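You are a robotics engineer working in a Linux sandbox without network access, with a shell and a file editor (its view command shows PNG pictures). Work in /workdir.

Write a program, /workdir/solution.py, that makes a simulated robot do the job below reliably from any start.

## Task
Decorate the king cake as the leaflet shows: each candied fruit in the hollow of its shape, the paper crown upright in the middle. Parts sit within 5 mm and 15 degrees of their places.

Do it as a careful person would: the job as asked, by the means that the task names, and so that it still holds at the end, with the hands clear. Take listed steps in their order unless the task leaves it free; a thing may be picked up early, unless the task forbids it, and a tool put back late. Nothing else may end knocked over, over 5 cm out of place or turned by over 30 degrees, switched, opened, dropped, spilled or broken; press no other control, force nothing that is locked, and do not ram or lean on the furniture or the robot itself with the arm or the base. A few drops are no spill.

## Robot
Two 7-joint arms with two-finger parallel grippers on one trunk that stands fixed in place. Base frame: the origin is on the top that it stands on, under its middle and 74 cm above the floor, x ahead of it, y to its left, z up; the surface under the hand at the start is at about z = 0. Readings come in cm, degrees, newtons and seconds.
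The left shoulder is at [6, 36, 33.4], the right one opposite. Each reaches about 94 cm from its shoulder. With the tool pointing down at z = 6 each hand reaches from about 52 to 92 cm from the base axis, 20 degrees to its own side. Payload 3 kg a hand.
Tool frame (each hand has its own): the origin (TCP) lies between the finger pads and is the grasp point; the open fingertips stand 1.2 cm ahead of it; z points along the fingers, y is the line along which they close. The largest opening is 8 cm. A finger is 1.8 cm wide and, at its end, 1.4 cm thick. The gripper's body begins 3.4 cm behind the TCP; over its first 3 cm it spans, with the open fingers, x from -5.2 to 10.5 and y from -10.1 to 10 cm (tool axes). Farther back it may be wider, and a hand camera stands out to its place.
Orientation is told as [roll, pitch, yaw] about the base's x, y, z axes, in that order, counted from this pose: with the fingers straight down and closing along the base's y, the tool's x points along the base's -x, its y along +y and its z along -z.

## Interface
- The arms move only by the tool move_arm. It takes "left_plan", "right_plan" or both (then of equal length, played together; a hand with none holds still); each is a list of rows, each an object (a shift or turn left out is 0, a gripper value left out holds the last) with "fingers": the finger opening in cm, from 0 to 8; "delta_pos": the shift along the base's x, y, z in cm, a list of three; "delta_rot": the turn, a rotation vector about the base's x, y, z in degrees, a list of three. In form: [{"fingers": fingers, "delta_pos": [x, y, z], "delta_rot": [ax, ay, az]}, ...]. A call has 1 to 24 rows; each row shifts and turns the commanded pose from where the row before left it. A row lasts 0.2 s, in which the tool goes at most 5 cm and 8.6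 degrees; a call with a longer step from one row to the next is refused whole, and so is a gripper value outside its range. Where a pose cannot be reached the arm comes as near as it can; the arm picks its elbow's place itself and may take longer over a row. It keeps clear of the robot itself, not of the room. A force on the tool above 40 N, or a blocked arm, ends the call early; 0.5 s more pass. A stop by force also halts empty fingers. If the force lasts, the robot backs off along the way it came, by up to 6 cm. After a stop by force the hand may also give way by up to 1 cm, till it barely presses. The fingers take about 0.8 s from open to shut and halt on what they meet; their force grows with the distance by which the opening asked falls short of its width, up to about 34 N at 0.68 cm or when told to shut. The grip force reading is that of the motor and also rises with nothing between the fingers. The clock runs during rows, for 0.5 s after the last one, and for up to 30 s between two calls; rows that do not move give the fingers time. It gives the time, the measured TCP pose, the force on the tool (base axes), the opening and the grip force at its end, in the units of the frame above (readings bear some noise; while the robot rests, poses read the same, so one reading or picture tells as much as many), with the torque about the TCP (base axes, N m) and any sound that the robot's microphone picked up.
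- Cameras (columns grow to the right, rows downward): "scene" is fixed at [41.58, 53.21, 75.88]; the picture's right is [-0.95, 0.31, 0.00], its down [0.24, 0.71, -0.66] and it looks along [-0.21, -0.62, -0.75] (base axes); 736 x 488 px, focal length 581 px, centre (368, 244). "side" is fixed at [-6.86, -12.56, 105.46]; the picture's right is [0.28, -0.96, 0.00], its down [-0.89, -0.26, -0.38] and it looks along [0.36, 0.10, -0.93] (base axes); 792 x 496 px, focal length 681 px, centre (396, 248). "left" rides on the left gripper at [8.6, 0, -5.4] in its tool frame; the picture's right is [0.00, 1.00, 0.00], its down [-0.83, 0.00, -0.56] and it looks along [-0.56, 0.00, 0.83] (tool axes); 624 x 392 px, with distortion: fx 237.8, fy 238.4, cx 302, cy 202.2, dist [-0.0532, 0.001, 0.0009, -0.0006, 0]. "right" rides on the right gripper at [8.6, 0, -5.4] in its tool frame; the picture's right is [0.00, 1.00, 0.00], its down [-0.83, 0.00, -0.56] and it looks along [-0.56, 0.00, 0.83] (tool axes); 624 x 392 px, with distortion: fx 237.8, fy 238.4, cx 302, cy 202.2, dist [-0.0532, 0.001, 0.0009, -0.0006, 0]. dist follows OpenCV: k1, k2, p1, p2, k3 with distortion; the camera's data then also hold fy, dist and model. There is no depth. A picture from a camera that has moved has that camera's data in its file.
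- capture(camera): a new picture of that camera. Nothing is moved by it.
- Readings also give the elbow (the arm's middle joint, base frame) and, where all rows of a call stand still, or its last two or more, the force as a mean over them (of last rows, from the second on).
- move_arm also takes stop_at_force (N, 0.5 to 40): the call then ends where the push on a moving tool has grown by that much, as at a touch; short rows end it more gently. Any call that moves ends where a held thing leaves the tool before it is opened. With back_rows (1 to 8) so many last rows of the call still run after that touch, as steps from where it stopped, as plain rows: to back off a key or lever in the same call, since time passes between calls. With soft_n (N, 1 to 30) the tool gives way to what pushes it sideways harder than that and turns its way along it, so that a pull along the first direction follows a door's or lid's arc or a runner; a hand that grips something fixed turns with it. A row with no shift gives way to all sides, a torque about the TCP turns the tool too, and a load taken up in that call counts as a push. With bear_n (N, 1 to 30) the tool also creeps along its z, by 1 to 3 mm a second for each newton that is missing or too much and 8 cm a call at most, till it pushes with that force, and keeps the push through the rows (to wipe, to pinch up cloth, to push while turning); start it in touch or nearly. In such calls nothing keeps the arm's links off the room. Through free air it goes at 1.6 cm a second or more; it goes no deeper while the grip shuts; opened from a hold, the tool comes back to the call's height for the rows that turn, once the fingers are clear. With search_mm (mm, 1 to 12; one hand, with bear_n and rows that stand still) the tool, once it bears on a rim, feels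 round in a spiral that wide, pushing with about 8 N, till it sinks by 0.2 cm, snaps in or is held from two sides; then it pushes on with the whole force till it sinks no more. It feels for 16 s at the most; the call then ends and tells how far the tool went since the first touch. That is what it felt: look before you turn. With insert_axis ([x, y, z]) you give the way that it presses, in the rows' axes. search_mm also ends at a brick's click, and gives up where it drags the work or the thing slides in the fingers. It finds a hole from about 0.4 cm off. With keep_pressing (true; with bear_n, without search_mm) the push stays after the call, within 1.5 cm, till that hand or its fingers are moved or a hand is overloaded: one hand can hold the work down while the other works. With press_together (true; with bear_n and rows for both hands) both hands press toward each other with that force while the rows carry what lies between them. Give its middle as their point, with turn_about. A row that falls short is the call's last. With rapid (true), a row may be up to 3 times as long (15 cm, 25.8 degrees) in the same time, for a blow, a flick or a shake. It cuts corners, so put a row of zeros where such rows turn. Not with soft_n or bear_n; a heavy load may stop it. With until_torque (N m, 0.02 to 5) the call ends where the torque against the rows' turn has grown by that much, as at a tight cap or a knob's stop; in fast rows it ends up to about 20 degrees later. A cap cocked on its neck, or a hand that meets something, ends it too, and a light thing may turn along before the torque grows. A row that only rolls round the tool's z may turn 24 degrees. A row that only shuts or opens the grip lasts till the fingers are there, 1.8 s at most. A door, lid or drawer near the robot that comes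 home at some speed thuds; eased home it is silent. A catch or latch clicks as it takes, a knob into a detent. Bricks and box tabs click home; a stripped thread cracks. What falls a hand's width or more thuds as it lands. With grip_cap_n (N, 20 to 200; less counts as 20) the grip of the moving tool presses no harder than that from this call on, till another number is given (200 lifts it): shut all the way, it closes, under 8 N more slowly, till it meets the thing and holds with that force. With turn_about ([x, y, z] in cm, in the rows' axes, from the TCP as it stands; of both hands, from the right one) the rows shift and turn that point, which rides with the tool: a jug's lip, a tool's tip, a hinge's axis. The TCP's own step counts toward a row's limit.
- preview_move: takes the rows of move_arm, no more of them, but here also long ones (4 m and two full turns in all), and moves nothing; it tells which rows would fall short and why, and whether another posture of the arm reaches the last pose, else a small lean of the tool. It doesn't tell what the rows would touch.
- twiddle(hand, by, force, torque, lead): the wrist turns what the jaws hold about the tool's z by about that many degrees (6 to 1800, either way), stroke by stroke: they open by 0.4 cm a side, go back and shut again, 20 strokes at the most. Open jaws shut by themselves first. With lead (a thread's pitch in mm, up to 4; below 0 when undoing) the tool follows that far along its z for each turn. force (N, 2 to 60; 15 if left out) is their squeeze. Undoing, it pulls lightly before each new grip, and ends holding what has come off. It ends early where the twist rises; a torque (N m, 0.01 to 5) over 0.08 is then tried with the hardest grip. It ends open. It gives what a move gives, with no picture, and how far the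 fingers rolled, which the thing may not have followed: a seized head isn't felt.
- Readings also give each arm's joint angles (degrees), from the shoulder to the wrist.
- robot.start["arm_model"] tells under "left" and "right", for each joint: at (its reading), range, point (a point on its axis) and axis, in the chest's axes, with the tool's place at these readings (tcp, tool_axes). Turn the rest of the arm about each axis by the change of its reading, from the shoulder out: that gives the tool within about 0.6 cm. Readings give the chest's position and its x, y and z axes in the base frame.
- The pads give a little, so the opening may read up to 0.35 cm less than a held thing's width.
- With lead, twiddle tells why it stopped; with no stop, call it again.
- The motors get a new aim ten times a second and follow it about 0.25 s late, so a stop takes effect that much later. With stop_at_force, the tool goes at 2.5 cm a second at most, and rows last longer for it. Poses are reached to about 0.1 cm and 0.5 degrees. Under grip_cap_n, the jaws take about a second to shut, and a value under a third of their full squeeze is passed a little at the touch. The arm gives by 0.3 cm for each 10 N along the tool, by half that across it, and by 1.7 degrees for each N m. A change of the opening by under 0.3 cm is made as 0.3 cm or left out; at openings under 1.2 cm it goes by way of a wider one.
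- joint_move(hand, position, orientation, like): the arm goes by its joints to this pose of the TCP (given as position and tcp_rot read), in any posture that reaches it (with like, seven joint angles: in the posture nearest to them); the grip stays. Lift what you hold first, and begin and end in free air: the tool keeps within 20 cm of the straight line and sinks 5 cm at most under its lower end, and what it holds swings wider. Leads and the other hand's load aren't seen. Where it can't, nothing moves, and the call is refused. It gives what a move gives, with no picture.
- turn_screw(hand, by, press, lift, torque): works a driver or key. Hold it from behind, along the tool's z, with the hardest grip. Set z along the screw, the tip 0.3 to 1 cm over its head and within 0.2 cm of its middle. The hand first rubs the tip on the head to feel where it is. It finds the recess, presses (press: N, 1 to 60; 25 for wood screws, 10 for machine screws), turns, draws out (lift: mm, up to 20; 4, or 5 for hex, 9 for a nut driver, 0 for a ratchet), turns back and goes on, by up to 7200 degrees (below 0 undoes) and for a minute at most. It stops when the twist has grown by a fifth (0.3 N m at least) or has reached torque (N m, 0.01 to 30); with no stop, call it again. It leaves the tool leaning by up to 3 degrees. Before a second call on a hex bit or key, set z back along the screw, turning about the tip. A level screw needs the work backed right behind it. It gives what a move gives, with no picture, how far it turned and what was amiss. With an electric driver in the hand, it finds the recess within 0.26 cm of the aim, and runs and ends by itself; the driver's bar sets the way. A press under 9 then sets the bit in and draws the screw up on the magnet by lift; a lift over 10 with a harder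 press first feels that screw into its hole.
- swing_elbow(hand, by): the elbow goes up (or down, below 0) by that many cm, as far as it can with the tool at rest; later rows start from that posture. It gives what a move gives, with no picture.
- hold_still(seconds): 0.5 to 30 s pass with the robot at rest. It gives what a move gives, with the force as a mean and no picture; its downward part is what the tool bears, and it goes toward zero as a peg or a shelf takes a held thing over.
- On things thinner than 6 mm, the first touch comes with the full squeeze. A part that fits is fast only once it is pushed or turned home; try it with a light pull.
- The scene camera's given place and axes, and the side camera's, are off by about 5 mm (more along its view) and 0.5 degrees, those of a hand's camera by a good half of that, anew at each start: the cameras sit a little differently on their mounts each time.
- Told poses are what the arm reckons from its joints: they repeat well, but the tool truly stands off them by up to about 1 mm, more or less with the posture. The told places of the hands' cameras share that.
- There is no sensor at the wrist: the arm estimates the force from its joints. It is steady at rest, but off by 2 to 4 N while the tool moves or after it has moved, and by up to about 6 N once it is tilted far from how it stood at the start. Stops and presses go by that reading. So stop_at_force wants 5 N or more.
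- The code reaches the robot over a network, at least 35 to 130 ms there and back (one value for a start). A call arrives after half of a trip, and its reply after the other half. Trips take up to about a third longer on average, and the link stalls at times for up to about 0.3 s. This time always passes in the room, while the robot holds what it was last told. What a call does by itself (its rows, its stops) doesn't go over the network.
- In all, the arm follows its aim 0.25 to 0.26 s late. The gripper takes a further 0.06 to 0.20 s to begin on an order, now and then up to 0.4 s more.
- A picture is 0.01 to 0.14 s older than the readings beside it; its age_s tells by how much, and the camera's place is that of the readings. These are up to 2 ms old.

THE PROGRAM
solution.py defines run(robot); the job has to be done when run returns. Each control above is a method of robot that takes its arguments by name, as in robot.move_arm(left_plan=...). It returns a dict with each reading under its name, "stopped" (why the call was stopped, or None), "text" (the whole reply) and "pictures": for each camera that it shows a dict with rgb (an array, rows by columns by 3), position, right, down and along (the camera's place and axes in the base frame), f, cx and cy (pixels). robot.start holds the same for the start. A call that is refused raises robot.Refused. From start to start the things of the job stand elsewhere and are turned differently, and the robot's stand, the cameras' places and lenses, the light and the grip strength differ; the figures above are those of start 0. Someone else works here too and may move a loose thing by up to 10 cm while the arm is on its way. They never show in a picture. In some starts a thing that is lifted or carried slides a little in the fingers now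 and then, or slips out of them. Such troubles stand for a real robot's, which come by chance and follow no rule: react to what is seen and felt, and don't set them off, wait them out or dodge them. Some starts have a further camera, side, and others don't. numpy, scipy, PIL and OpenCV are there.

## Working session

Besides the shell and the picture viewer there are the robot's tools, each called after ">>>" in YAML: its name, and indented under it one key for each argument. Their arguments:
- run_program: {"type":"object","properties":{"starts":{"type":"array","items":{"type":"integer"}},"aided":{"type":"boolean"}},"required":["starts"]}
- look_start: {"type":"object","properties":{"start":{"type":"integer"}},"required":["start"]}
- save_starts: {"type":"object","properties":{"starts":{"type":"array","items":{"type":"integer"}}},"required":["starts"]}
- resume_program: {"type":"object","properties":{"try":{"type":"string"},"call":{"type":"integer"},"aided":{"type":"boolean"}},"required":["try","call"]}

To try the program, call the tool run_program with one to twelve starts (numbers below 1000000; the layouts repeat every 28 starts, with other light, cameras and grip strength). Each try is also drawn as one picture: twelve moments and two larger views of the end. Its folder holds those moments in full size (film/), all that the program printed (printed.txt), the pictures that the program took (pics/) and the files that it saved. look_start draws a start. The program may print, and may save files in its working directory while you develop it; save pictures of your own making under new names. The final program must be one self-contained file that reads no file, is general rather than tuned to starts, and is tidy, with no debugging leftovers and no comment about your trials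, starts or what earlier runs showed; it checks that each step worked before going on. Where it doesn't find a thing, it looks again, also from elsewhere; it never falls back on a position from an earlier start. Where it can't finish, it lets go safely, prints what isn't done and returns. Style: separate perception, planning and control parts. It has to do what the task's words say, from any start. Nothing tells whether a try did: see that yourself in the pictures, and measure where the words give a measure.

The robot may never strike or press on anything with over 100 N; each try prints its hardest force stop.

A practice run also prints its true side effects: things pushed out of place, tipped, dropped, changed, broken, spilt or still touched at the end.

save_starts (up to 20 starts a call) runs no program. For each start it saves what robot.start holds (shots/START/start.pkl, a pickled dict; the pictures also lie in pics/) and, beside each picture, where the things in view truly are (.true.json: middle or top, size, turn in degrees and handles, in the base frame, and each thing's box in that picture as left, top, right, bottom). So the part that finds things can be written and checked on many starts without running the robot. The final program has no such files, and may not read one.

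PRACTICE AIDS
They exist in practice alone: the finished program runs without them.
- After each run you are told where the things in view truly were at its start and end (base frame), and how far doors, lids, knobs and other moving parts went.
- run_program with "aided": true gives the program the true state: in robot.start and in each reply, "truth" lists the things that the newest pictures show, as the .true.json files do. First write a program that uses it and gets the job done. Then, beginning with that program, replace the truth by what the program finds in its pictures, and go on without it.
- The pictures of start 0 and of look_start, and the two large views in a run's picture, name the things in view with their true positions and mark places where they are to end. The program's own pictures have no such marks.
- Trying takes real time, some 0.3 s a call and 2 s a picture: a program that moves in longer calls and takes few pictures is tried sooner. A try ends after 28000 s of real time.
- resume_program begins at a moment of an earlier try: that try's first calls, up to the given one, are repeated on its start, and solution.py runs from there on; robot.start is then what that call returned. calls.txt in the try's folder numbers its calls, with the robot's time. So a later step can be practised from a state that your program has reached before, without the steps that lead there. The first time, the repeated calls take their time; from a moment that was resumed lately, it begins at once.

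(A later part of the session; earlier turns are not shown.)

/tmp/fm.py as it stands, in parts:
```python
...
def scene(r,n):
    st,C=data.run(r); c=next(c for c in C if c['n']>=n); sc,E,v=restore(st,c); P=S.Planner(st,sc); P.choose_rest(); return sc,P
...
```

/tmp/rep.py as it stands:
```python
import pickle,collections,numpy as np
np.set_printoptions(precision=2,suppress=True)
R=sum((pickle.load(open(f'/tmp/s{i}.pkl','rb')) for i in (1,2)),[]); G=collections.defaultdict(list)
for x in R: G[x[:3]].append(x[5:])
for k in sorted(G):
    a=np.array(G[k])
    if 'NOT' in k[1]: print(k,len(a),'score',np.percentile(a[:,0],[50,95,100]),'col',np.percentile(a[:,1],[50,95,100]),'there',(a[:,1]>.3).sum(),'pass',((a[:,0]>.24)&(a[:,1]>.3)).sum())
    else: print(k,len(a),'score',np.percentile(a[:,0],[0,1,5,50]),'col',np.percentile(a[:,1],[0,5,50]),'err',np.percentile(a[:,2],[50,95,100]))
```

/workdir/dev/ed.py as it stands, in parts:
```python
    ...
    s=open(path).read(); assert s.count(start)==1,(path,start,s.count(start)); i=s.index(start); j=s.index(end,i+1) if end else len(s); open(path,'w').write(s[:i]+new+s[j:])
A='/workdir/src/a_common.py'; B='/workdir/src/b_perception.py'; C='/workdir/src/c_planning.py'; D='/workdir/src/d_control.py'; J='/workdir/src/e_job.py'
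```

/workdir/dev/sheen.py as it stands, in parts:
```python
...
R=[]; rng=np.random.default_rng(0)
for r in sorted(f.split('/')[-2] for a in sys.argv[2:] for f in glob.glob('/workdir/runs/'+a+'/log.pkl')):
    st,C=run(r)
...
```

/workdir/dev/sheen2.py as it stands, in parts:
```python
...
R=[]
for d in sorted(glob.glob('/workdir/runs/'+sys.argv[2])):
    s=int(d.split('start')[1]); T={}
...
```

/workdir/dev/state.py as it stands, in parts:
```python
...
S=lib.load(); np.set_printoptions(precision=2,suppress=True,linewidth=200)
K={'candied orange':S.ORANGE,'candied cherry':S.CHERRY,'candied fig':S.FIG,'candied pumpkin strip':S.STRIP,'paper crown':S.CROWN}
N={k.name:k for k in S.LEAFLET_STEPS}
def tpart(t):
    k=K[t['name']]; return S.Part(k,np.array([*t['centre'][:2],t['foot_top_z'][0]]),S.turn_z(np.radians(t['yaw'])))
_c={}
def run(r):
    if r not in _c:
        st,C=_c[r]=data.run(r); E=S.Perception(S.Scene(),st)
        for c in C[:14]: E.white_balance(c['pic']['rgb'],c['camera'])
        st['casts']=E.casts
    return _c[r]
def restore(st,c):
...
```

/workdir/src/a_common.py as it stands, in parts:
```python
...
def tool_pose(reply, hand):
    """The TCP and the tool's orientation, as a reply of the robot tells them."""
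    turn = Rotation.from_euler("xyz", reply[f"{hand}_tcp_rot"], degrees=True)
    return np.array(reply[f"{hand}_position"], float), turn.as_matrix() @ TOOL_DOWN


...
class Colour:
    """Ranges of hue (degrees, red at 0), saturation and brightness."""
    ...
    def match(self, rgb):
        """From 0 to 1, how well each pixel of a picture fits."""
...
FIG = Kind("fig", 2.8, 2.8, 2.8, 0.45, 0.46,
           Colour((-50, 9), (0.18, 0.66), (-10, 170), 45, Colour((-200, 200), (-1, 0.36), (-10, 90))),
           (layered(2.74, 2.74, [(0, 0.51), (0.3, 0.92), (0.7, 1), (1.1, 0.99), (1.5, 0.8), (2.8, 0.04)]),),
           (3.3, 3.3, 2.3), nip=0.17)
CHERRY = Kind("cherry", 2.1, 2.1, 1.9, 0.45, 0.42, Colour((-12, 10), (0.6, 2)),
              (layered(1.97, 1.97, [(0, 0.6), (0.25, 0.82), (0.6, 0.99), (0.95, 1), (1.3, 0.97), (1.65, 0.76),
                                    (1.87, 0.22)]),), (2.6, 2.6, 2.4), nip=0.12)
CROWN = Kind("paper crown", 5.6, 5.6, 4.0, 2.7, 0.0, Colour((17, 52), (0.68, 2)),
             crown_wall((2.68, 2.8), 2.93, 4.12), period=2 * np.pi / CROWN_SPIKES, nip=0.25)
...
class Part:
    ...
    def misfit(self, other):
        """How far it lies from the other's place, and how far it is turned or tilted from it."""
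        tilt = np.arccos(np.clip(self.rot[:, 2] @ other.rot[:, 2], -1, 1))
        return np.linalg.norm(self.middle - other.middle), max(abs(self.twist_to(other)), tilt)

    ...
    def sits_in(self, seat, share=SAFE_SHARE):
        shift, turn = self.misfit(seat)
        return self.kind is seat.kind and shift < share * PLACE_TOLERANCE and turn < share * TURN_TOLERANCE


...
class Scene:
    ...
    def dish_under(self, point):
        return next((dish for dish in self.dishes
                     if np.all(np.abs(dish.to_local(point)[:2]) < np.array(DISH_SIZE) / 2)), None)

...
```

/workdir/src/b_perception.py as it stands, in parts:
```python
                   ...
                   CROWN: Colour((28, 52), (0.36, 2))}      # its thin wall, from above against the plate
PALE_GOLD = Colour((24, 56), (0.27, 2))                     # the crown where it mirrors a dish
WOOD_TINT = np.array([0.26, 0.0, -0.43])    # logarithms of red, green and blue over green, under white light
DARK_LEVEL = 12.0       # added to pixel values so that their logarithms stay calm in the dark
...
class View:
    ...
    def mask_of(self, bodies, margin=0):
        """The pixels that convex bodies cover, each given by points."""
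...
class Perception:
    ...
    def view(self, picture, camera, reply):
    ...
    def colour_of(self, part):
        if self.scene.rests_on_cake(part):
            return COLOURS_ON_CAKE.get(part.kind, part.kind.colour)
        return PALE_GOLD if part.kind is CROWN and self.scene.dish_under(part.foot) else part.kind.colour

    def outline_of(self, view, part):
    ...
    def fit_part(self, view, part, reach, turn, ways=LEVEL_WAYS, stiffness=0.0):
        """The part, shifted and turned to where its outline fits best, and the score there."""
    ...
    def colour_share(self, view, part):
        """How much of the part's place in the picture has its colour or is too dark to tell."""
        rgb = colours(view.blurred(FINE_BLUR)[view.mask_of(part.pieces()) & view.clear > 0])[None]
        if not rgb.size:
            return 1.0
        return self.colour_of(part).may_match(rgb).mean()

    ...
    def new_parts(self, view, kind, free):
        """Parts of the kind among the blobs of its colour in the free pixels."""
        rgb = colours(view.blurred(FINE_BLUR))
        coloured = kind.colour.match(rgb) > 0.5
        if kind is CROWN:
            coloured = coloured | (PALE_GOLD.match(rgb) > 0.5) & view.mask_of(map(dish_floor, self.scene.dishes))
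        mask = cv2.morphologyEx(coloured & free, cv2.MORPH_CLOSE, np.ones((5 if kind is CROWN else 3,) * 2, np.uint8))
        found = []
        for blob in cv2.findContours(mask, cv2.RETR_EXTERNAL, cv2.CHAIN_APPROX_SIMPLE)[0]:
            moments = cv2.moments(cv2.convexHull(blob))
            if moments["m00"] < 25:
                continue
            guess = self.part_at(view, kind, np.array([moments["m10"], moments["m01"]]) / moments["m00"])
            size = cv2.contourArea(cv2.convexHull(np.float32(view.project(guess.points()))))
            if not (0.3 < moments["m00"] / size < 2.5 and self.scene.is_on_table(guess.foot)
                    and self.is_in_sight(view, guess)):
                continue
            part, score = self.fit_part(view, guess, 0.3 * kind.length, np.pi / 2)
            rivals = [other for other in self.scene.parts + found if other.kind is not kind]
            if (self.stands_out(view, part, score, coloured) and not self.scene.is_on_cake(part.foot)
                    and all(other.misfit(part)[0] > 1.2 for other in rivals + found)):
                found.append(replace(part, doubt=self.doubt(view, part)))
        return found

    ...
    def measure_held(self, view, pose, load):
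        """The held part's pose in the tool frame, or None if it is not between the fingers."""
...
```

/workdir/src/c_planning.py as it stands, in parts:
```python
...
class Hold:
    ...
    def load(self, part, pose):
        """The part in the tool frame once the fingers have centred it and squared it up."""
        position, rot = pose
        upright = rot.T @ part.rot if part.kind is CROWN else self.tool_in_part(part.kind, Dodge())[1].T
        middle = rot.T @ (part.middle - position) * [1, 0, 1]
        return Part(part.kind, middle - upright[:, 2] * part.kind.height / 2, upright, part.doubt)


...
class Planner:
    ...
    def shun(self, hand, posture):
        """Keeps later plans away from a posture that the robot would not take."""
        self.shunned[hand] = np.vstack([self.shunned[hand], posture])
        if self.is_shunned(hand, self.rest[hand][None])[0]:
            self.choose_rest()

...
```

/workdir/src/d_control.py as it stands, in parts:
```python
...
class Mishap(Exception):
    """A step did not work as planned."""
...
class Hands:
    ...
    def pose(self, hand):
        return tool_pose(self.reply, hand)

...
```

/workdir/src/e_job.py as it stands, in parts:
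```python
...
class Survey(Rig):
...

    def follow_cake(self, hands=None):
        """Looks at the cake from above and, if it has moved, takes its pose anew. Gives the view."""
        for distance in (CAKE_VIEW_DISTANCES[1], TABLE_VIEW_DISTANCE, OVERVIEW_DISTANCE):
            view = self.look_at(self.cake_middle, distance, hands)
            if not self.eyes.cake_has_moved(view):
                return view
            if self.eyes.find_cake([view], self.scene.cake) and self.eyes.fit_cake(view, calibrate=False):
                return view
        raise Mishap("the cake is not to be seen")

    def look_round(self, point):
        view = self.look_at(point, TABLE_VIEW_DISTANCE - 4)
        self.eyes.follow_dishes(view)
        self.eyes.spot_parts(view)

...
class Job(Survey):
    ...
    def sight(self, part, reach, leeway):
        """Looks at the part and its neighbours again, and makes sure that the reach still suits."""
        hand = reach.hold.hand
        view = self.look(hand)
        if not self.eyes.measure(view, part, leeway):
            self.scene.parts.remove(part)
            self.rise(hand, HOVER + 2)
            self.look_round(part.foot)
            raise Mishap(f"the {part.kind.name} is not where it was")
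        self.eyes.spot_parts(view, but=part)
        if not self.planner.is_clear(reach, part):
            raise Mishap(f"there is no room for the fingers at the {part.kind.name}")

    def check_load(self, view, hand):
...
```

View /workdir/dev/t.png

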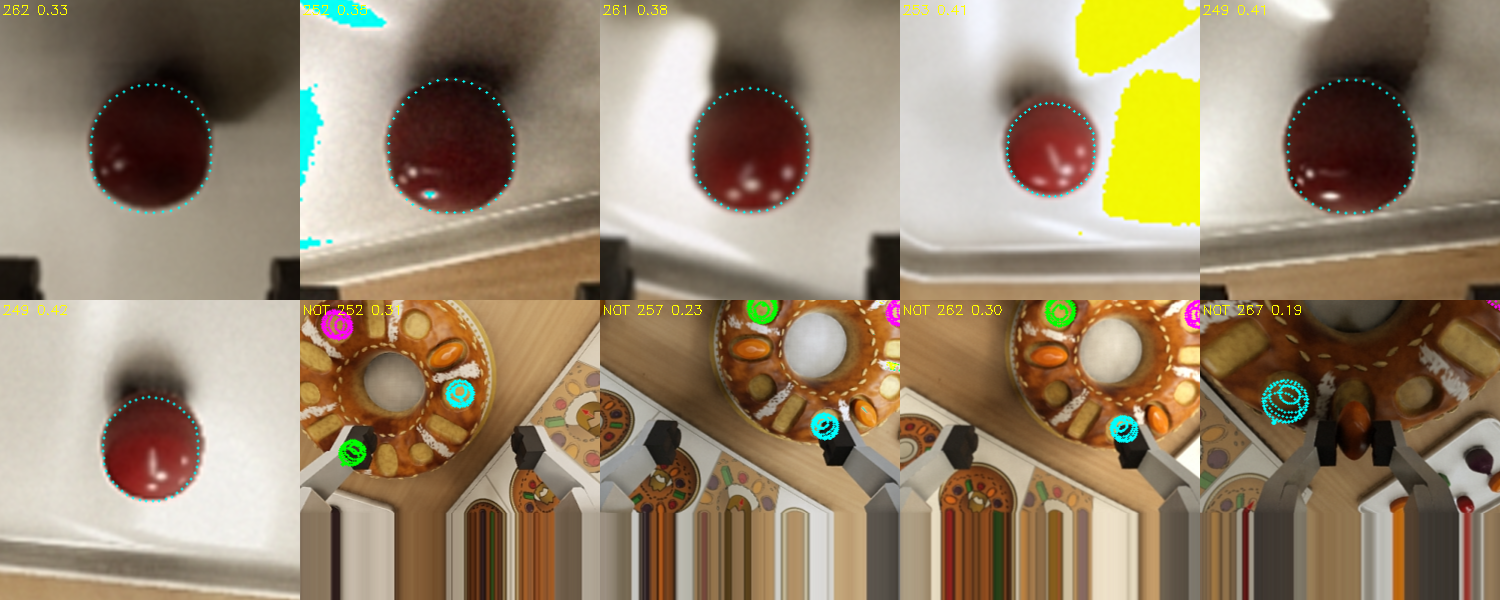

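```bash
cd /workdir && python3 - <<'E'
def sub(f,a,b):
    t=open(f).read(); assert t.count(a)==1,(f,a,t.count(a)); open(f,'w').write(t.replace(a,b))
sub('src/a_common.py','Colour((-200, 200), (-1, 0.36), (-10, 90))','Colour((-200, 200), (-1, 0.5), (-10, 90))')
B='src/b_perception.py'
sub(B,'''PALE_GOLD = Colour((24, 56), (0.27, 2))                     # the crown where it mirrors a dish
''','''COLOURS_ON_DISH = {CHERRY: Colour((-12, 16), (0.42, 2)),    # paler, since they mirror the dish
                   CROWN: Colour((24, 56), (0.27, 2))}
''')
sub(B,'''        return PALE_GOLD if part.kind is CROWN and self.scene.dish_under(part.foot) else part.kind.colour
''','''        if self.scene.dish_under(part.foot):
            return COLOURS_ON_DISH.get(part.kind, part.kind.colour)
        return part.kind.colour
''')
sub(B,'''            coloured = coloured | (PALE_GOLD.match(rgb) > 0.5) & view.mask_of(map(dish_floor, self.scene.dishes))
''','''            on_dish = view.mask_of(map(dish_floor, self.scene.dishes))
            coloured = coloured | (COLOURS_ON_DISH[kind].match(rgb) > 0.5) & on_dish
''')
sub('src/e_job.py','''            self.look_round(part.foot)
            raise Mishap(f"the {part.kind.name} is not where it was")
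''','''            self.look_round(part.foot)
            if any(other.sits_in(part) for other in self.scene.parts):
                self.planner.shun(hand, reach.posture)
                raise Mishap(f"the {part.kind.name} is hard to make out from there")
            raise Mishap(f"the {part.kind.name} is not where it was")
''')
sub('src/c_planning.py','"""Keeps later plans away from a posture that the robot would not take."""','"""Keeps later plans away from a posture that did not work."""')
E
awk 'length>120 {print FILENAME": "FNR}' src/*.py; dev/build.sh final; cat dev/lib.py | head; sed -i "s/^CANDS=.*/CANDS={'old':S.FIG.colour}; old=S.FIG.colour/" dev/sheen2.py
(timeout 570 python3 dev/sheen2.py /tmp/s1.pkl '063_*' > /tmp/s1.txt 2>&1 &  timeout 570 python3 dev/sheen2.py /tmp/s2.pkl '064_*' > /tmp/s2.txt 2>&1; wait); tail -qn 3 /tmp/s1.txt /tmp/s2.txt; python3 /tmp/rep.py
```

```text
2123 solution.py
import types,glob,sys
def load(files=None):
    S=types.ModuleType('S'); sys.modules['S']=S
    for f in sorted(glob.glob('/workdir/src/*.py')):
        exec(compile(open(f).read(),f,'exec'),S.__dict__)
    return S
('cherry', 'sight', 'old') 144 score [0.41 0.45 0.54 0.71] col [0.6  0.78 0.97] err [0.27 0.54 0.76]
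('fig', 'NOT seat', 'old') 928 score [0.   0.06 0.31] col [0.   0.06 0.93] there 4 pass 2
('fig', 'sight', 'old') 164 score [0.42 0.44 0.49 0.61] col [0.77 0.84 0.96] err [0.23 0.51 0.64]
('orange', 'sight', 'old') 144 score [0.55 0.56 0.61 0.68] col [0.81 0.87 0.97] err [0.29 0.51 0.71]
('paper ', 'sight', 'old') 48 score [0.03 0.2  0.43 0.54] col [0.02 0.72 0.98] err [0.28 0.5  1.04]
('pumpki', 'sight', 'old') 144 score [0.48 0.49 0.57 0.64] col [0.61 0.92 0.98] err [0.28 0.51 0.85]
```

```bash
cd /workdir && cat > dev/sheen3.py <<'E'
import sys; sys.path.insert(0,'/workdir/dev')
from state import *
import state,glob,json
new=S.FIG.colour; old=replace(new,sheen=S.Colour((-200,200),(-1,0.36),(-10,90))); pale=S.COLOURS_ON_DISH[S.CHERRY]
def use(n): object.__setattr__(S.FIG,'colour',new if n=='new' else old); S.COLOURS_ON_DISH[S.CHERRY]=pale if n=='new' else S.CHERRY.colour
R=[]
for r in sorted(f.split('/')[-2] for f in glob.glob('/workdir/runs/'+sys.argv[2]+'/log.pkl')):
    st,C=run(r); T={}
    for f in glob.glob(f'/workdir/shots/{int(r[9:])%28}/pics/*.true.json'):
        j=json.load(open(f))
        for t in (j if isinstance(j,list) else j['things']): T[t['name'],tuple(t['centre'])]=t
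    P=[tpart(t) for t in T.values() if t['name'] in ('candied fig','candied cherry')]
    for c in C:
        w=c['where'].split('/')[-1]
        if c['camera'] not in S.HANDS or not c['scene']['cake']: continue
        sc,E,v=restore(st,c); pose=S.tool_pose(c['read'],c['camera']); load=E.loads.get(c['camera'])
        for n in ('old','new'):
            use(n)
            if load and load.kind in (S.FIG,S.CHERRY):
                m=E.measure_held(v,pose,load); R.append((load.kind.name,'held',n,r,c['n'],float(m is not None),1,0 if m is None else m.misfit(load)[0]))
            elif w=='sight':
                for p in P:
                    if np.linalg.norm((p.foot-pose[0])[:2])<1.5:
                        f,s=E.fit_part(v,p,.8,0); R.append((p.kind.name,'sight',n,r,c['n'],s,E.colour_share(v,f),f.misfit(p)[0]))
            elif 'inspect' in c['stack'] and 'follow_cake' in c['stack']:
                for p in sc.seats:
                    if p.kind is S.FIG: f,s=E.fit_part(v,p,.5,0); R.append((p.kind.name,'inspect',n,r,c['n'],s,E.colour_share(v,f),f.misfit(p)[0]))
    state._c.clear()
pickle.dump(R,open(sys.argv[1],'wb'))
E
(timeout 570 python3 dev/sheen3.py /tmp/s1.pkl '061_*' > /tmp/s1.txt 2>&1 &  timeout 570 python3 dev/sheen3.py /tmp/s2.pkl '062_*' > /tmp/s2.txt 2>&1; wait); tail -qn 3 /tmp/s1.txt /tmp/s2.txt; python3 /tmp/rep.py
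```

```text
('cherry', 'held', 'new') 165 score [1. 1. 1. 1.] col [1. 1. 1.] err [0.   0.   0.15]
('cherry', 'held', 'old') 165 score [1. 1. 1. 1.] col [1. 1. 1.] err [0.   0.   0.15]
('cherry', 'sight', 'new') 108 score [0.   0.63 0.66 0.72] col [0.   0.96 0.99] err [0.1  0.17 1.41]
('cherry', 'sight', 'old') 108 score [0.   0.45 0.6  0.72] col [0.   0.79 0.87] err [0.11 0.17 1.41]
('fig', 'held', 'new') 162 score [1. 1. 1. 1.] col [1. 1. 1.] err [0.   0.   0.21]
('fig', 'held', 'old') 162 score [0.   0.61 1.   1.  ] col [1. 1. 1.] err [0.   0.   0.22]
('fig', 'inspect', 'new') 108 score [0.38 0.39 0.46 0.55] col [0.74 0.78 0.84] err [0.14 0.28 0.38]
('fig', 'inspect', 'old') 108 score [0.34 0.34 0.41 0.55] col [0.71 0.72 0.82] err [0.14 0.28 0.58]
('fig', 'sight', 'new') 108 score [0.41 0.49 0.53 0.63] col [0.83 0.91 0.97] err [0.08 0.18 0.29]
('fig', 'sight', 'old') 108 score [0.29 0.33 0.4  0.55] col [0.67 0.74 0.91] err [0.1  0.23 0.4 ]
```

>>> run_program:
  starts: [270,258,259,272,273,275,281,283,289,297,298,299]

```text
start 270: the program ran to its end; ended at 453 s after 323 calls; force stops 0; side effects: none; picture: runs/065_start270/film.png
truly, at the start (base frame, cm): candied orange middle [21.6, 33.6, 1.2], turned 17.0 degrees; candied cherry middle [25.8, -21.1, 1.4], turned -25.0 degrees; candied pumpkin strip middle [27.4, 27.1, 1.1], turned 9.0 degrees; candied fig middle [38.3, -17.1, 1.8], turned -35.0 degrees; candied orange middle [31.4, -22.3, 1.2], turned 10.0 degrees; candied cherry middle [32.8, 33.7, 1.4], turned 19.0 degrees; candied pumpkin strip middle [26.9, -14.5, 1.1], turned 13.0 degrees; candied fig middle [21.1, 27.2, 1.8], turned -15.0 degrees; candied orange middle [32.9, 27.0, 1.2], turned -16.0 degrees;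 candied cherry middle [27.2, 33.5, 1.4], turned -2.0 degrees; candied pumpkin strip middle [37.1, -23.4, 1.1], turned -34.0 degrees; candied fig middle [32.8, -15.7, 1.8], turned 6.0 degrees; paper crown middle [24.2, -39.5, 2.0], turned -84.0 degrees; leaflet middle [57.8, -0.4, 13.3], turned -89.0 degrees; fruit dish middle [31.9, -18.9, 0.6], turned -101.0 degrees; fruit dish middle [27.2, 30.3, 0.6], turned -90.0 degrees
truly, at the end (base frame, cm): candied orange middle [20.5, 6.8, 5.6], turned 1.0 degrees; candied cherry middle [35.8, 2.7, 5.8], turned -9.0 degrees; candied pumpkin strip middle [24.5, 14.1, 5.6], turned -59.0 degrees; candied fig middle [28.7, -1.4, 6.2], turned -4.0 degrees; candied orange middle [32.8, 14.2, 5.6], turned 61.0 degrees; candied cherry middle [21.6, 2.8, 5.8], turned -42.0 degrees; candied pumpkin strip middle [24.6, -0.2, 5.6], turned 60.0 degrees; candied fig middle [21.6, 11.0, 6.2], turned -91.0 degrees; candied orange middle [32.9, -0.2, 5.6], turned -66.0 degrees; candied cherry middle [28.7, 15.2, 5.8], turned -46.0 degrees; candied pumpkin strip middle [36.8, 6.9, 5.6], turned 0.0 degrees; candied fig middle [35.8, 11.0, 6.2], turned 85.0 degrees; paper crown middle [28.7, 7.0, 2.4], turned 166.0 degrees; cinnamon shaker middle [29.7, 60.5, 4.1], turned -90.0 degrees; silver sieve middle [29.2, 70.0, 1.2], turned -90.0 degrees; brown cap middle [20.2, 61.0, 0.8], turned 90.0 degrees
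The cake is decorated.

start 258: the program ran to its end; ended at 424 s after 328 calls; force stops 0; side effects: none; picture: runs/065_start258/film.png
truly, at the start (base frame, cm): candied orange middle [25.7, 39.8, 1.2], turned 17.0 degrees; candied cherry middle [32.0, -22.6, 1.4], turned -4.0 degrees; candied pumpkin strip middle [31.5, 33.3, 1.1], turned 8.0 degrees; candied fig middle [42.2, -14.3, 1.8], turned -14.0 degrees; candied orange middle [37.7, -21.7, 1.2], turned 32.0 degrees; candied cherry middle [36.9, 39.9, 1.4], turned 19.0 degrees; candied pumpkin strip middle [30.6, -16.1, 1.1], turned 34.0 degrees; candied fig middle [25.2, 33.4, 1.8], turned -16.0 degrees; candied orange middle [36.9, 33.2, 1.2], turned -16.0 degrees; candied cherry middle [31.3, 39.6, 1.4], turned -2.0 degrees; candied pumpkin strip middle [43.4, -20.7, 1.1], turned -12.0 degrees; candied fig middle [36.5, -15.0, 1.8], turned 27.0 degrees; paper crown middle [30.2, -35.7, 2.0], turned 32.0 degrees; leaflet middle [61.6, 5.5, 13.3], turned -91.0 degrees; king cake middle [33.7, 7.0, 2.8], turned -90.0 degrees; fruit dish middle [31.3, 36.5, 0.6], turned -91.0 degrees
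truly, at the end (base frame, cm): candied orange middle [25.5, 6.9, 5.6], turned 0.0 degrees; candied cherry middle [40.7, 2.9, 5.8], turned 27.0 degrees; candied pumpkin strip middle [29.6, 14.1, 5.6], turned -60.0 degrees; candied fig middle [33.8, -1.4, 6.2], turned 2.0 degrees; candied orange middle [37.7, 14.1, 5.6], turned 61.0 degrees; candied cherry middle [26.6, 2.8, 5.8], turned -70.0 degrees; candied pumpkin strip middle [29.6, -0.2, 5.6], turned 60.0 degrees; candied fig middle [40.8, 11.0, 6.2], turned 91.0 degrees; candied orange middle [37.8, -0.1, 5.6], turned -60.0 degrees; candied cherry middle [33.7, 15.1, 5.8], turned -46.0 degrees; candied pumpkin strip middle [42.0, 7.0, 5.6], turned 0.0 degrees; candied fig middle [26.6, 11.0, 6.2], turned 58.0 degrees; paper crown middle [33.7, 6.8, 2.4], turned 76.0 degrees; cinnamon shaker middle [34.7, 60.5, 4.1], turned -90.0 degrees; silver sieve middle [34.2, 70.0, 1.2], turned -90.0 degrees; leaflet middle [57.1, 84.0, 13.3], turned -90.0 degrees
Trying again: the orange is not where it was.
Trying again: the paper crown has slipped out of the fingers.
The cake is decorated.

start 259: the program ran to its end; ended at 428 s after 320 calls; force stops 0; side effects: none; picture: runs/065_start259/film.png
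truly, at the start (base frame, cm): candied orange middle [28.1, 35.7, 1.2], turned -13.0 degrees; candied cherry middle [18.3, -26.0, 1.4], turned -24.0 degrees; candied pumpkin strip middle [29.9, 27.2, 1.1], turned -21.0 degrees; candied fig middle [30.7, -21.7, 1.8], turned -34.0 degrees; candied orange middle [23.9, -27.1, 1.2], turned 11.0 degrees; candied cherry middle [37.9, 30.2, 1.4], turned -10.0 degrees; candied pumpkin strip middle [19.3, -19.3, 1.1], turned 14.0 degrees; candied fig middle [24.5, 30.3, 1.8], turned -45.0 degrees; candied orange middle [34.6, 24.4, 1.2], turned -45.0 degrees; candied cherry middle [32.9, 32.8, 1.4], turned -31.0 degrees; candied pumpkin strip middle [29.6, -28.1, 1.1], turned -33.0 degrees; candied fig middle [25.2, -20.5, 1.8], turned 7.0 degrees; paper crown middle [35.3, -48.9, 2.0], turned -150.0 degrees; leaflet middle [59.8, 6.5, 13.3], turned -93.0 degrees
truly, at the end (base frame, cm): candied orange middle [37.9, -5.2, 5.6], turned 122.0 degrees; candied pumpkin strip middle [29.6, 9.0, 5.6], turned -60.0 degrees; candied fig middle [40.7, 6.2, 6.2], turned -19.0 degrees; candied orange middle [25.4, 1.9, 5.6], turned 0.0 degrees; candied cherry middle [40.8, -2.1, 5.8], turned -39.0 degrees; candied pumpkin strip middle [41.9, 2.0, 5.6], turned 1.0 degrees; candied fig middle [26.6, 6.0, 6.2], turned -106.0 degrees; candied orange middle [37.7, 9.0, 5.6], turned -119.0 degrees; candied cherry middle [33.7, 10.2, 5.8], turned -61.0 degrees; candied pumpkin strip middle [29.7, -5.1, 5.6], turned 60.0 degrees; candied fig middle [33.8, -6.2, 6.2], turned 24.0 degrees; paper crown middle [33.6, 2.0, 2.4], turned -74.0 degrees; cinnamon shaker middle [34.7, 55.5, 4.1], turned -90.0 degrees; leaflet middle [57.1,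 79.0, 13.3], turned -90.0 degrees; silver sieve middle [34.2, 65.0, 1.2], turned -90.0 degrees; brown cap middle [25.2, 56.0, 0.8], turned 90.0 degrees
Trying again: the orange is not where it was.
The cake is decorated.

start 272: the program ran to its end; ended at 351 s after 285 calls; force stops 0; side effects: none; picture: runs/065_start272/film.png
truly, at the start (base frame, cm): candied orange middle [25.7, -7.7, 1.2], turned 43.0 degrees; candied cherry middle [24.4, -65.6, 1.4], turned -32.0 degrees; candied pumpkin strip middle [33.8, -11.0, 1.1], turned 34.0 degrees; candied fig middle [37.3, -63.1, 1.8], turned -42.0 degrees; candied orange middle [29.8, -67.5, 1.2], turned 4.0 degrees; candied cherry middle [35.8, -2.7, 1.4], turned 45.0 degrees; candied pumpkin strip middle [26.2, -59.2, 1.1], turned 6.0 degrees; candied fig middle [28.1, -13.7, 1.8], turned 11.0 degrees; candied orange middle [38.7, -8.7, 1.2], turned 10.0 degrees; candied cherry middle [30.9, -5.4, 1.4], turned 24.0 degrees; candied pumpkin strip middle [35.3, -69.2, 1.1], turned -40.0 degrees; candied fig middle [32.0, -61.1, 1.8], turned -1.0 degrees; paper crown middle [14.2, -80.8, 2.0], turned -92.0 degrees; king cake middle [33.7, -38.0, 2.8], turned -90.0 degrees; leaflet middle [60.8, -44.3, 13.3], turned -87.0 degrees; fruit dish middle [30.7, -64.2, 0.6], turned -107.0 degrees
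truly, at the end (base frame, cm): candied orange middle [37.9, -30.9, 5.6], turned 60.0 degrees; candied cherry middle [26.5, -42.1, 5.8], turned 12.0 degrees; candied pumpkin strip middle [29.6, -45.2, 5.6], turned 60.0 degrees; candied fig middle [33.6, -46.2, 6.2], turned -56.0 degrees; candied orange middle [37.8, -45.2, 5.6], turned 122.0 degrees; candied cherry middle [40.8, -42.1, 5.8], turned -15.0 degrees; candied pumpkin strip middle [41.8, -38.1, 5.6], turned 0.0 degrees; candied fig middle [26.5, -34.0, 6.2], turned -20.0 degrees; candied orange middle [25.5, -38.0, 5.6], turned 0.0 degrees; candied cherry middle [33.6, -29.8, 5.8], turned 42.0 degrees; candied pumpkin strip middle [29.6, -31.0, 5.6], turned -60.0 degrees; candied fig middle [40.8, -34.0, 6.2], turned 48.0 degrees; paper crown middle [33.6, -38.1, 2.4], turned -44.0 degrees; leaflet middle [57.1, 39.0, 13.3], turned -90.0 degrees; cinnamon shaker middle [34.7, 15.5, 4.1], turned -90.0 degrees; silver sieve middle [34.2, 25.0, 1.2], turned -90.0 degrees
The cake is decorated.

start 273: the program ran to its end; ended at 330 s after 299 calls; force stops 0; side effects: none; picture: runs/065_start273/film.png
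truly, at the start (base frame, cm): candied orange middle [29.3, -13.6, 1.2], turned 2.0 degrees; candied cherry middle [23.8, -76.9, 1.4], turned -7.0 degrees; candied pumpkin strip middle [33.2, -21.4, 1.1], turned -7.0 degrees; candied fig middle [34.4, -69.0, 1.8], turned -16.0 degrees; candied orange middle [29.5, -76.2, 1.2], turned 29.0 degrees; candied cherry middle [40.2, -16.5, 1.4], turned 4.0 degrees; candied pumpkin strip middle [22.7, -70.2, 1.1], turned 32.0 degrees; candied fig middle [27.2, -19.7, 1.8], turned -31.0 degrees; candied orange middle [38.4, -23.0, 1.2], turned -31.0 degrees; candied cherry middle [34.7, -15.3, 1.4], turned -17.0 degrees; candied pumpkin strip middle [35.3, -75.4, 1.1], turned -15.0 degrees; candied fig middle [28.7, -69.5, 1.8], turned 25.0 degrees; paper crown middle [12.1, -80.4, 2.0], turned -6.0 degrees; cinnamon shaker middle [34.7, 5.5, 4.1], turned -90.0 degrees; leaflet middle [57.1, 29.0, 13.3], turned -90.0 degrees; fruit dish middle [28.9, -72.8, 0.6], turned -82.0 degrees
truly, at the end (base frame, cm): candied orange middle [37.7, -41.1, 5.6], turned 60.0 degrees; candied cherry middle [26.6, -52.1, 5.8], turned 8.0 degrees; candied pumpkin strip middle [29.6, -40.9, 5.6], turned -60.0 degrees; candied fig middle [33.6, -56.2, 6.2], turned -2.0 degrees; candied orange middle [37.8, -55.2, 5.6], turned 120.0 degrees; candied cherry middle [40.8, -52.1, 5.8], turned -56.0 degrees; candied pumpkin strip middle [29.5, -55.1, 5.6], turned 59.0 degrees; candied fig middle [26.6, -43.9, 6.2], turned -105.0 degrees; candied orange middle [25.5, -48.0, 5.6], turned 0.0 degrees; candied cherry middle [33.7, -39.9, 5.8], turned -61.0 degrees; candied pumpkin strip middle [41.9, -48.0, 5.6], turned 0.0 degrees; candied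 fig middle [40.8, -44.0, 6.2], turned 70.0 degrees; paper crown middle [33.6, -48.0, 2.4], turned 45.0 degrees; leaflet middle [57.1, 29.0, 13.3], turned -90.0 degrees; shaker caddy middle [29.2, 29.0, 1.9], turned -90.0 degrees; silver sieve middle [34.2, 15.0, 1.2], turned -90.0 degrees
Trying again: the orange is not where it was.
The cake is decorated.

start 275: the program ran to its end; ended at 422 s after 318 calls; force stops 0; side effects: none; picture: runs/065_start275/film.png
truly, at the start (base frame, cm): candied orange middle [22.0, 32.3, 1.2], turned -13.0 degrees; candied cherry middle [27.6, -33.6, 1.4], turned -3.0 degrees; candied pumpkin strip middle [23.7, 23.8, 1.1], turned -21.0 degrees; candied fig middle [37.7, -25.1, 1.8], turned -13.0 degrees; candied orange middle [33.3, -32.6, 1.2], turned 33.0 degrees; candied cherry middle [31.7, 26.8, 1.4], turned -10.0 degrees; candied pumpkin strip middle [26.1, -27.1, 1.1], turned 35.0 degrees; candied fig middle [18.4, 26.9, 1.8], turned -45.0 degrees; candied orange middle [28.4, 20.9, 1.2], turned -46.0 degrees; candied cherry middle [26.8, 29.3, 1.4], turned -31.0 degrees; candied pumpkin strip middle [39.0, -31.5, 1.1], turned -11.0 degrees; candied fig middle [32.0, -25.9, 1.8], turned 28.0 degrees; paper crown middle [3.1, -12.6, 2.0], turned -156.0 degrees; leaflet middle [57.3, 5.8, 13.3], turned -93.0 degrees; fruit dish middle [32.5, -29.3, 0.6], turned -78.0 degrees; fruit dish middle [25.2, 26.6, 0.6], turned -120.0 degrees
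truly, at the end (base frame, cm): candied orange middle [20.5, -3.1, 5.6], turned 1.0 degrees; candied cherry middle [35.8, -7.2, 5.8], turned 26.0 degrees; candied pumpkin strip middle [24.6, 4.1, 5.6], turned -60.0 degrees; candied fig middle [21.6, 0.9, 6.2], turned 32.0 degrees; candied orange middle [32.8, 4.1, 5.6], turned 59.0 degrees; candied cherry middle [21.7, -7.2, 5.8], turned -56.0 degrees; candied pumpkin strip middle [36.9, -3.0, 5.6], turned 0.0 degrees; candied fig middle [35.8, 1.1, 6.2], turned -45.0 degrees; candied orange middle [32.8, -10.2, 5.6], turned -60.0 degrees; candied cherry middle [28.8, 5.2, 5.8], turned -61.0 degrees; candied pumpkin strip middle [24.6, -10.2, 5.6], turned 60.0 degrees; candied fig middle [28.6, -11.2, 6.2], turned 88.0 degrees; paper crown middle [28.6, -2.9, 2.4], turned -76.0 degrees; leaflet middle [52.0, 74.0, 13.3], turned -90.0 degrees; cinnamon shaker middle [29.7, 50.5, 4.1], turned -90.0 degrees; silver sieve middle [29.2, 60.0, 1.2], turned -90.0 degrees
The cake is decorated.

start 281: the program ran to its end; ended at 371 s after 289 calls; force stops 0; side effects: none; picture: runs/065_start281/film.png
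truly, at the start (base frame, cm): candied orange middle [20.3, 22.9, 1.2], turned 3.0 degrees; candied cherry middle [22.2, -36.5, 1.4], turned -18.0 degrees; candied pumpkin strip middle [24.3, 15.2, 1.1], turned -6.0 degrees; candied fig middle [34.2, -30.9, 1.8], turned -28.0 degrees; candied orange middle [28.0, -36.9, 1.2], turned 17.0 degrees; candied cherry middle [31.2, 20.2, 1.4], turned 5.0 degrees; candied pumpkin strip middle [22.5, -29.7, 1.1], turned 20.0 degrees; candied fig middle [18.3, 16.9, 1.8], turned -30.0 degrees; candied orange middle [29.6, 13.7, 1.2], turned -30.0 degrees; candied cherry middle [25.7, 21.4, 1.4], turned -16.0 degrees; candied pumpkin strip middle [33.8, -37.3, 1.1], turned -26.0 degrees; candied fig middle [28.5, -30.2, 1.8], turned 13.0 degrees; paper crown middle [39.9, -49.4, 2.0], turned 37.0 degrees; leaflet middle [59.0, -12.0, 13.3], turned -89.0 degrees; king cake middle [33.7, -8.0, 2.8], turned -90.0 degrees; fruit dish middle [28.0, -33.6, 0.6], turned -93.0 degrees
truly, at the end (base frame, cm): candied orange middle [25.5, -8.0, 5.6], turned -2.0 degrees; candied cherry middle [26.6, -12.2, 5.8], turned 44.0 degrees; candied pumpkin strip middle [41.9, -8.0, 5.6], turned 0.0 degrees; candied fig middle [33.8, -16.2, 6.2], turned -12.0 degrees; candied orange middle [37.8, -1.0, 5.6], turned 60.0 degrees; candied cherry middle [40.9, -12.0, 5.8], turned -42.0 degrees; candied pumpkin strip middle [29.5, -0.9, 5.6], turned -60.0 degrees; candied fig middle [26.6, -3.9, 6.2], turned -31.0 degrees; candied orange middle [37.9, -15.2, 5.6], turned -62.0 degrees; candied cherry middle [33.7, 0.3, 5.8], turned -45.0 degrees; candied pumpkin strip middle [29.6, -15.2, 5.6], turned 60.0 degrees; candied fig middle [40.8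, -3.9, 6.2], turned 87.0 degrees; paper crown middle [33.7, -8.0, 2.4], turned 107.0 degrees; leaflet middle [57.0, 69.0, 13.3], turned -90.0 degrees; fruit dish middle [28.0, -33.6, 0.6], turned -93.0 degrees
The cake is decorated.

start 283: the program ran to its end; ended at 418 s after 313 calls; force stops 0; side effects: none; picture: runs/065_start283/film.png
truly, at the start (base frame, cm): candied orange middle [19.8, 30.1, 1.2], turned 38.0 degrees; candied cherry middle [28.1, -26.6, 1.4], turned -11.0 degrees; candied pumpkin strip middle [27.5, 26.0, 1.1], turned 29.0 degrees; candied fig middle [39.2, -19.5, 1.8], turned -20.0 degrees; candied orange middle [33.8, -26.3, 1.2], turned 25.0 degrees; candied cherry middle [30.3, 34.1, 1.4], turned 40.0 degrees; candied pumpkin strip middle [27.5, -19.9, 1.1], turned 27.0 degrees; candied fig middle [21.6, 23.9, 1.8], turned 5.0 degrees; candied orange middle [32.7, 27.8, 1.2], turned 5.0 degrees; candied cherry middle [25.2, 31.9, 1.4], turned 19.0 degrees; candied pumpkin strip middle [39.7, -26.0, 1.1], turned -19.0 degrees; candied fig middle [33.5, -19.6, 1.8], turned 21.0 degrees; paper crown middle [9.2, -14.8, 2.0], turned -113.0 degrees; leaflet middle [61.4, -7.6, 13.3], turned -88.0 degrees; fruit dish middle [33.5, -22.9, 0.6], turned -86.0 degrees; fruit dish middle [26.2, 29.0, 0.6], turned -70.0 degrees
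truly, at the end (base frame, cm): candied orange middle [25.7, 1.9, 5.6], turned 179.0 degrees; candied cherry middle [40.9, -2.1, 5.8], turned 49.0 degrees; candied pumpkin strip middle [29.6, 9.2, 5.6], turned -59.0 degrees; candied fig middle [33.8, -6.3, 6.2], turned -5.0 degrees; candied orange middle [37.8, 9.1, 5.6], turned 59.0 degrees; candied cherry middle [33.6, 10.3, 5.8], turned 10.0 degrees; candied pumpkin strip middle [29.7, -5.2, 5.6], turned 60.0 degrees; candied fig middle [26.6, 6.1, 6.2], turned -24.0 degrees; candied orange middle [37.8, -5.0, 5.6], turned -61.0 degrees; candied cherry middle [26.6, -2.1, 5.8], turned -10.0 degrees; candied pumpkin strip middle [42.0, 2.0, 5.6], turned 0.0 degrees; candied fig middle [40.8, 6.1, 6.2], turned 36.0 degrees; paper crown middle [33.7, 2.0, 2.4], turned -135.0 degrees; cinnamon shaker middle [34.7, 55.5, 4.1], turned -90.0 degrees; leaflet middle [57.1, 79.0, 13.3], turned -90.0 degrees; silver sieve middle [34.2, 65.0, 1.2], turned -90.0 degrees
The cake is decorated.

start 289: the program ran to its end; ended at 401 s after 298 calls; force stops 0; side effects: none; picture: runs/065_start289/film.png
truly, at the start (base frame, cm): candied orange middle [28.4, -7.9, 1.2], turned 9.0 degrees; candied cherry middle [26.7, -71.6, 1.4], turned 3.0 degrees; candied pumpkin strip middle [33.3, -15.1, 1.1], turned 1.0 degrees; candied fig middle [35.8, -62.1, 1.8], turned -7.0 degrees; candied orange middle [32.2, -70.0, 1.2], turned 38.0 degrees; candied cherry middle [39.5, -9.3, 1.4], turned 12.0 degrees; candied pumpkin strip middle [24.5, -65.2, 1.1], turned 41.0 degrees; candied fig middle [27.1, -14.2, 1.8], turned -23.0 degrees; candied orange middle [38.7, -16.0, 1.2], turned -23.0 degrees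; candied cherry middle [34.0, -8.8, 1.4], turned -9.0 degrees; candied pumpkin strip middle [37.7, -68.3, 1.1], turned -5.0 degrees; candied fig middle [30.3, -63.5, 1.8], turned 34.0 degrees; paper crown middle [14.9, -84.7, 2.0], turned 12.0 degrees; king cake middle [33.7, -38.0, 2.8], turned -90.0 degrees; leaflet middle [60.4, -33.8, 13.3], turned -93.0 degrees; fruit dish middle [31.0, -66.8, 0.6], turned -73.0 degrees
truly, at the end (base frame, cm): candied orange middle [25.5, -38.1, 5.6], turned -1.0 degrees; candied cherry middle [26.6, -42.1, 5.8], turned 18.0 degrees; candied pumpkin strip middle [29.6, -45.2, 5.6], turned 60.0 degrees; candied fig middle [26.5, -34.0, 6.2], turned 39.0 degrees; candied orange middle [37.8, -45.2, 5.6], turned 121.0 degrees; candied cherry middle [33.7, -29.9, 5.8], turned -4.0 degrees; candied pumpkin strip middle [29.6, -30.9, 5.6], turned 120.0 degrees; candied fig middle [40.7, -34.0, 6.2], turned -23.0 degrees; candied orange middle [37.7, -30.9, 5.6], turned -114.0 degrees; candied cherry middle [40.9, -42.2, 5.8], turned -69.0 degrees; candied pumpkin strip middle [41.9, -38.1, 5.6], turned 0.0 degrees; candied fig middle [33.7, -46.3, 6.2], turned 79.0 degrees; paper crown middle [33.7, -38.0, 2.4], turned -29.0 degrees; leaflet middle [57.1, 39.0, 13.3], turned -90.0 degrees; silver sieve middle [34.2, 25.0, 1.2], turned -90.0 degrees; cinnamon shaker middle [34.7, 15.5, 4.1], turned -90.0 degrees
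Trying again: the orange is not where it was.
The cake is decorated.

start 297: the program ran to its end; ended at 412 s after 328 calls; force stops 0; side effects: none; picture: runs/065_start297/film.png
truly, at the start (base frame, cm): candied orange middle [16.8, 24.7, 1.2], turned 22.0 degrees; candied cherry middle [29.6, -30.6, 1.4], turned -14.0 degrees; candied pumpkin strip middle [23.1, 18.7, 1.1], turned 13.0 degrees; candied fig middle [41.1, -24.2, 1.8], turned -24.0 degrees; candied orange middle [35.3, -30.7, 1.2], turned 21.0 degrees; candied cherry middle [27.9, 25.7, 1.4], turned 24.0 degrees; candied pumpkin strip middle [29.4, -23.9, 1.1], turned 24.0 degrees; candied fig middle [16.8, 18.3, 1.8], turned -11.0 degrees; candied orange middle [28.6, 19.0, 1.2], turned -11.0 degrees; candied cherry middle [22.4, 25.0, 1.4], turned 3.0 degrees; candied pumpkin strip middle [41.2, -30.6, 1.1], turned -22.0 degrees; candied fig middle [35.4, -23.9, 1.8], turned 17.0 degrees; paper crown middle [49.6, -41.7, 2.0], turned -176.0 degrees; leaflet middle [62.0, 1.4, 13.3], turned -88.0 degrees; fruit dish middle [35.2, -27.3, 0.6], turned -89.0 degrees; king cake middle [33.7, -3.0, 2.8], turned -90.0 degrees
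truly, at the end (base frame, cm): candied orange middle [25.3, -3.1, 5.6], turned 0.0 degrees; candied cherry middle [40.8, -7.0, 5.8], turned 16.0 degrees; candied pumpkin strip middle [29.6, 4.1, 5.6], turned -58.0 degrees; candied fig middle [33.7, -11.2, 6.2], turned 7.0 degrees; candied orange middle [37.7, 4.0, 5.6], turned 60.0 degrees; candied cherry middle [33.7, 5.2, 5.8], turned -7.0 degrees; candied pumpkin strip middle [29.7, -10.1, 5.6], turned 60.0 degrees; candied fig middle [26.5, 1.1, 6.2], turned -26.0 degrees; candied orange middle [37.9, -10.1, 5.6], turned -60.0 degrees; candied cherry middle [26.5, -7.1, 5.8], turned -5.0 degrees; candied pumpkin strip middle [41.9, -3.0, 5.6], turned 0.0 degrees; candied fig middle [40.9, 1.0, 6.2], turned 48.0 degrees; paper crown middle [33.8, -3.1, 2.4], turned -118.0 degrees; cinnamon shaker middle [34.7, 50.5, 4.1], turned -90.0 degrees; leaflet middle [57.1, 74.0, 13.3], turned -90.0 degrees; silver sieve middle [34.2, 60.0, 1.2], turned -90.0 degrees
Trying again: the right hand has lost its part.
Trying again: the pumpkin strip is not where it was.
The cake is decorated.

start 298: the program ran to its end; ended at 503 s after 360 calls; force stops 0; side effects: none; picture: runs/065_start298/film.png
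truly, at the start (base frame, cm): candied orange middle [21.6, 33.6, 1.2], turned 17.0 degrees; candied cherry middle [25.8, -21.1, 1.4], turned -25.0 degrees; candied pumpkin strip middle [27.4, 27.2, 1.1], turned 9.0 degrees; candied fig middle [38.3, -17.0, 1.8], turned -35.0 degrees; candied orange middle [31.4, -22.3, 1.2], turned 10.0 degrees; candied cherry middle [32.8, 33.7, 1.4], turned 19.0 degrees; candied pumpkin strip middle [26.9, -14.5, 1.1], turned 13.0 degrees; candied fig middle [21.1, 27.2, 1.8], turned -15.0 degrees; candied orange middle [32.9, 27.0, 1.2], turned -16.0 degrees; candied cherry middle [27.2, 33.5, 1.4], turned -2.0 degrees; candied pumpkin strip middle [37.1, -23.4, 1.1], turned -34.0 degrees; candied fig middle [32.8, -15.7, 1.8], turned 6.0 degrees; paper crown middle [24.2, -39.5, 2.0], turned -84.0 degrees; leaflet middle [57.8, -0.4, 13.3], turned -89.0 degrees; fruit dish middle [31.9, -18.9, 0.6], turned -101.0 degrees; king cake middle [28.7, 7.0, 2.8], turned -90.0 degrees
truly, at the end (base frame, cm): candied orange middle [20.4, 7.0, 5.6], turned 1.0 degrees; candied cherry middle [35.6, 2.8, 5.8], turned -11.0 degrees; candied pumpkin strip middle [24.5, 14.1, 5.6], turned -60.0 degrees; candied fig middle [28.7, -1.4, 6.2], turned -5.0 degrees; candied orange middle [32.8, 14.0, 5.6], turned 60.0 degrees; candied cherry middle [21.6, 2.9, 5.8], turned -42.0 degrees; candied pumpkin strip middle [24.6, -0.1, 5.6], turned 60.0 degrees; candied fig middle [35.7, 11.2, 6.2], turned -90.0 degrees; candied orange middle [32.7, 0.0, 5.6], turned -67.0 degrees; candied cherry middle [28.6, 15.2, 5.8], turned -45.0 degrees; candied pumpkin strip middle [37.0, 6.9, 5.6], turned 0.0 degrees; candied fig middle [21.4, 11.2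, 6.2], turned -174.0 degrees; paper crown middle [28.6, 7.1, 2.4], turned -180.0 degrees; cinnamon shaker middle [29.7, 60.5, 4.1], turned -90.0 degrees; leaflet middle [52.0, 84.0, 13.3], turned -90.0 degrees; silver sieve middle [29.2, 70.0, 1.2], turned -90.0 degrees
Trying again: the orange is not where it was.
The cake is decorated.

start 299: the program ran to its end; ended at 450 s after 332 calls; force stops 0; side effects: none; picture: runs/065_start299/film.png
truly, at the start (base frame, cm): candied orange middle [28.8, 39.1, 1.2], turned 15.0 degrees; candied cherry middle [21.4, -19.9, 1.4], turned -19.0 degrees; candied pumpkin strip middle [34.3, 32.3, 1.1], turned 6.0 degrees; candied fig middle [33.4, -14.4, 1.8], turned -28.0 degrees; candied orange middle [27.1, -20.4, 1.2], turned 17.0 degrees; candied cherry middle [40.0, 38.7, 1.4], turned 17.0 degrees; candied pumpkin strip middle [21.7, -13.2, 1.1], turned 20.0 degrees; candied fig middle [28.0, 32.7, 1.8], turned -18.0 degrees; candied orange middle [39.8, 31.9, 1.2], turned -18.0 degrees; candied cherry middle [34.4, 38.7, 1.4], turned -4.0 degrees; candied pumpkin strip middle [32.9, -20.9, 1.1], turned -27.0 degrees; candied fig middle [27.7, -13.7, 1.8], turned 13.0 degrees; paper crown middle [8.1, -21.5, 2.0], turned -23.0 degrees; leaflet middle [57.4, 6.3, 13.3], turned -92.0 degrees; fruit dish middle [34.2, 35.5, 0.6], turned -93.0 degrees; cinnamon shaker middle [29.7, 60.5, 4.1], turned -90.0 degrees
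truly, at the end (base frame, cm): candied orange middle [32.8, 0.0, 5.6], turned -61.0 degrees; candied cherry middle [35.9, 2.8, 5.8], turned 28.0 degrees; candied pumpkin strip middle [24.5, 14.2, 5.6], turned -60.0 degrees; candied fig middle [21.5, 11.0, 6.2], turned 3.0 degrees; candied orange middle [20.5, 6.9, 5.6], turned 0.0 degrees; candied cherry middle [21.5, 2.9, 5.8], turned -57.0 degrees; candied pumpkin strip middle [36.9, 7.1, 5.6], turned 0.0 degrees; candied fig middle [28.7, -1.2, 6.2], turned 177.0 degrees; candied orange middle [32.7, 14.2, 5.6], turned -120.0 degrees; candied cherry middle [28.6, 15.3, 5.8], turned -64.0 degrees; candied pumpkin strip middle [24.6, -0.2, 5.6], turned 60.0 degrees; candied fig middle [35.9, 11.1, 6.2], turned 44.0 degrees; paper crown middle [28.7, 7.0, 2.4], turned -29.0 degrees; cinnamon shaker middle [29.7, 60.5, 4.1], turned -90.0 degrees; silver sieve middle [29.2, 70.0, 1.2], turned -90.0 degrees; leaflet middle [52.0, 84.0, 13.3], turned -90.0 degrees
Trying again: the orange is not where it was.
The cake is decorated.
```

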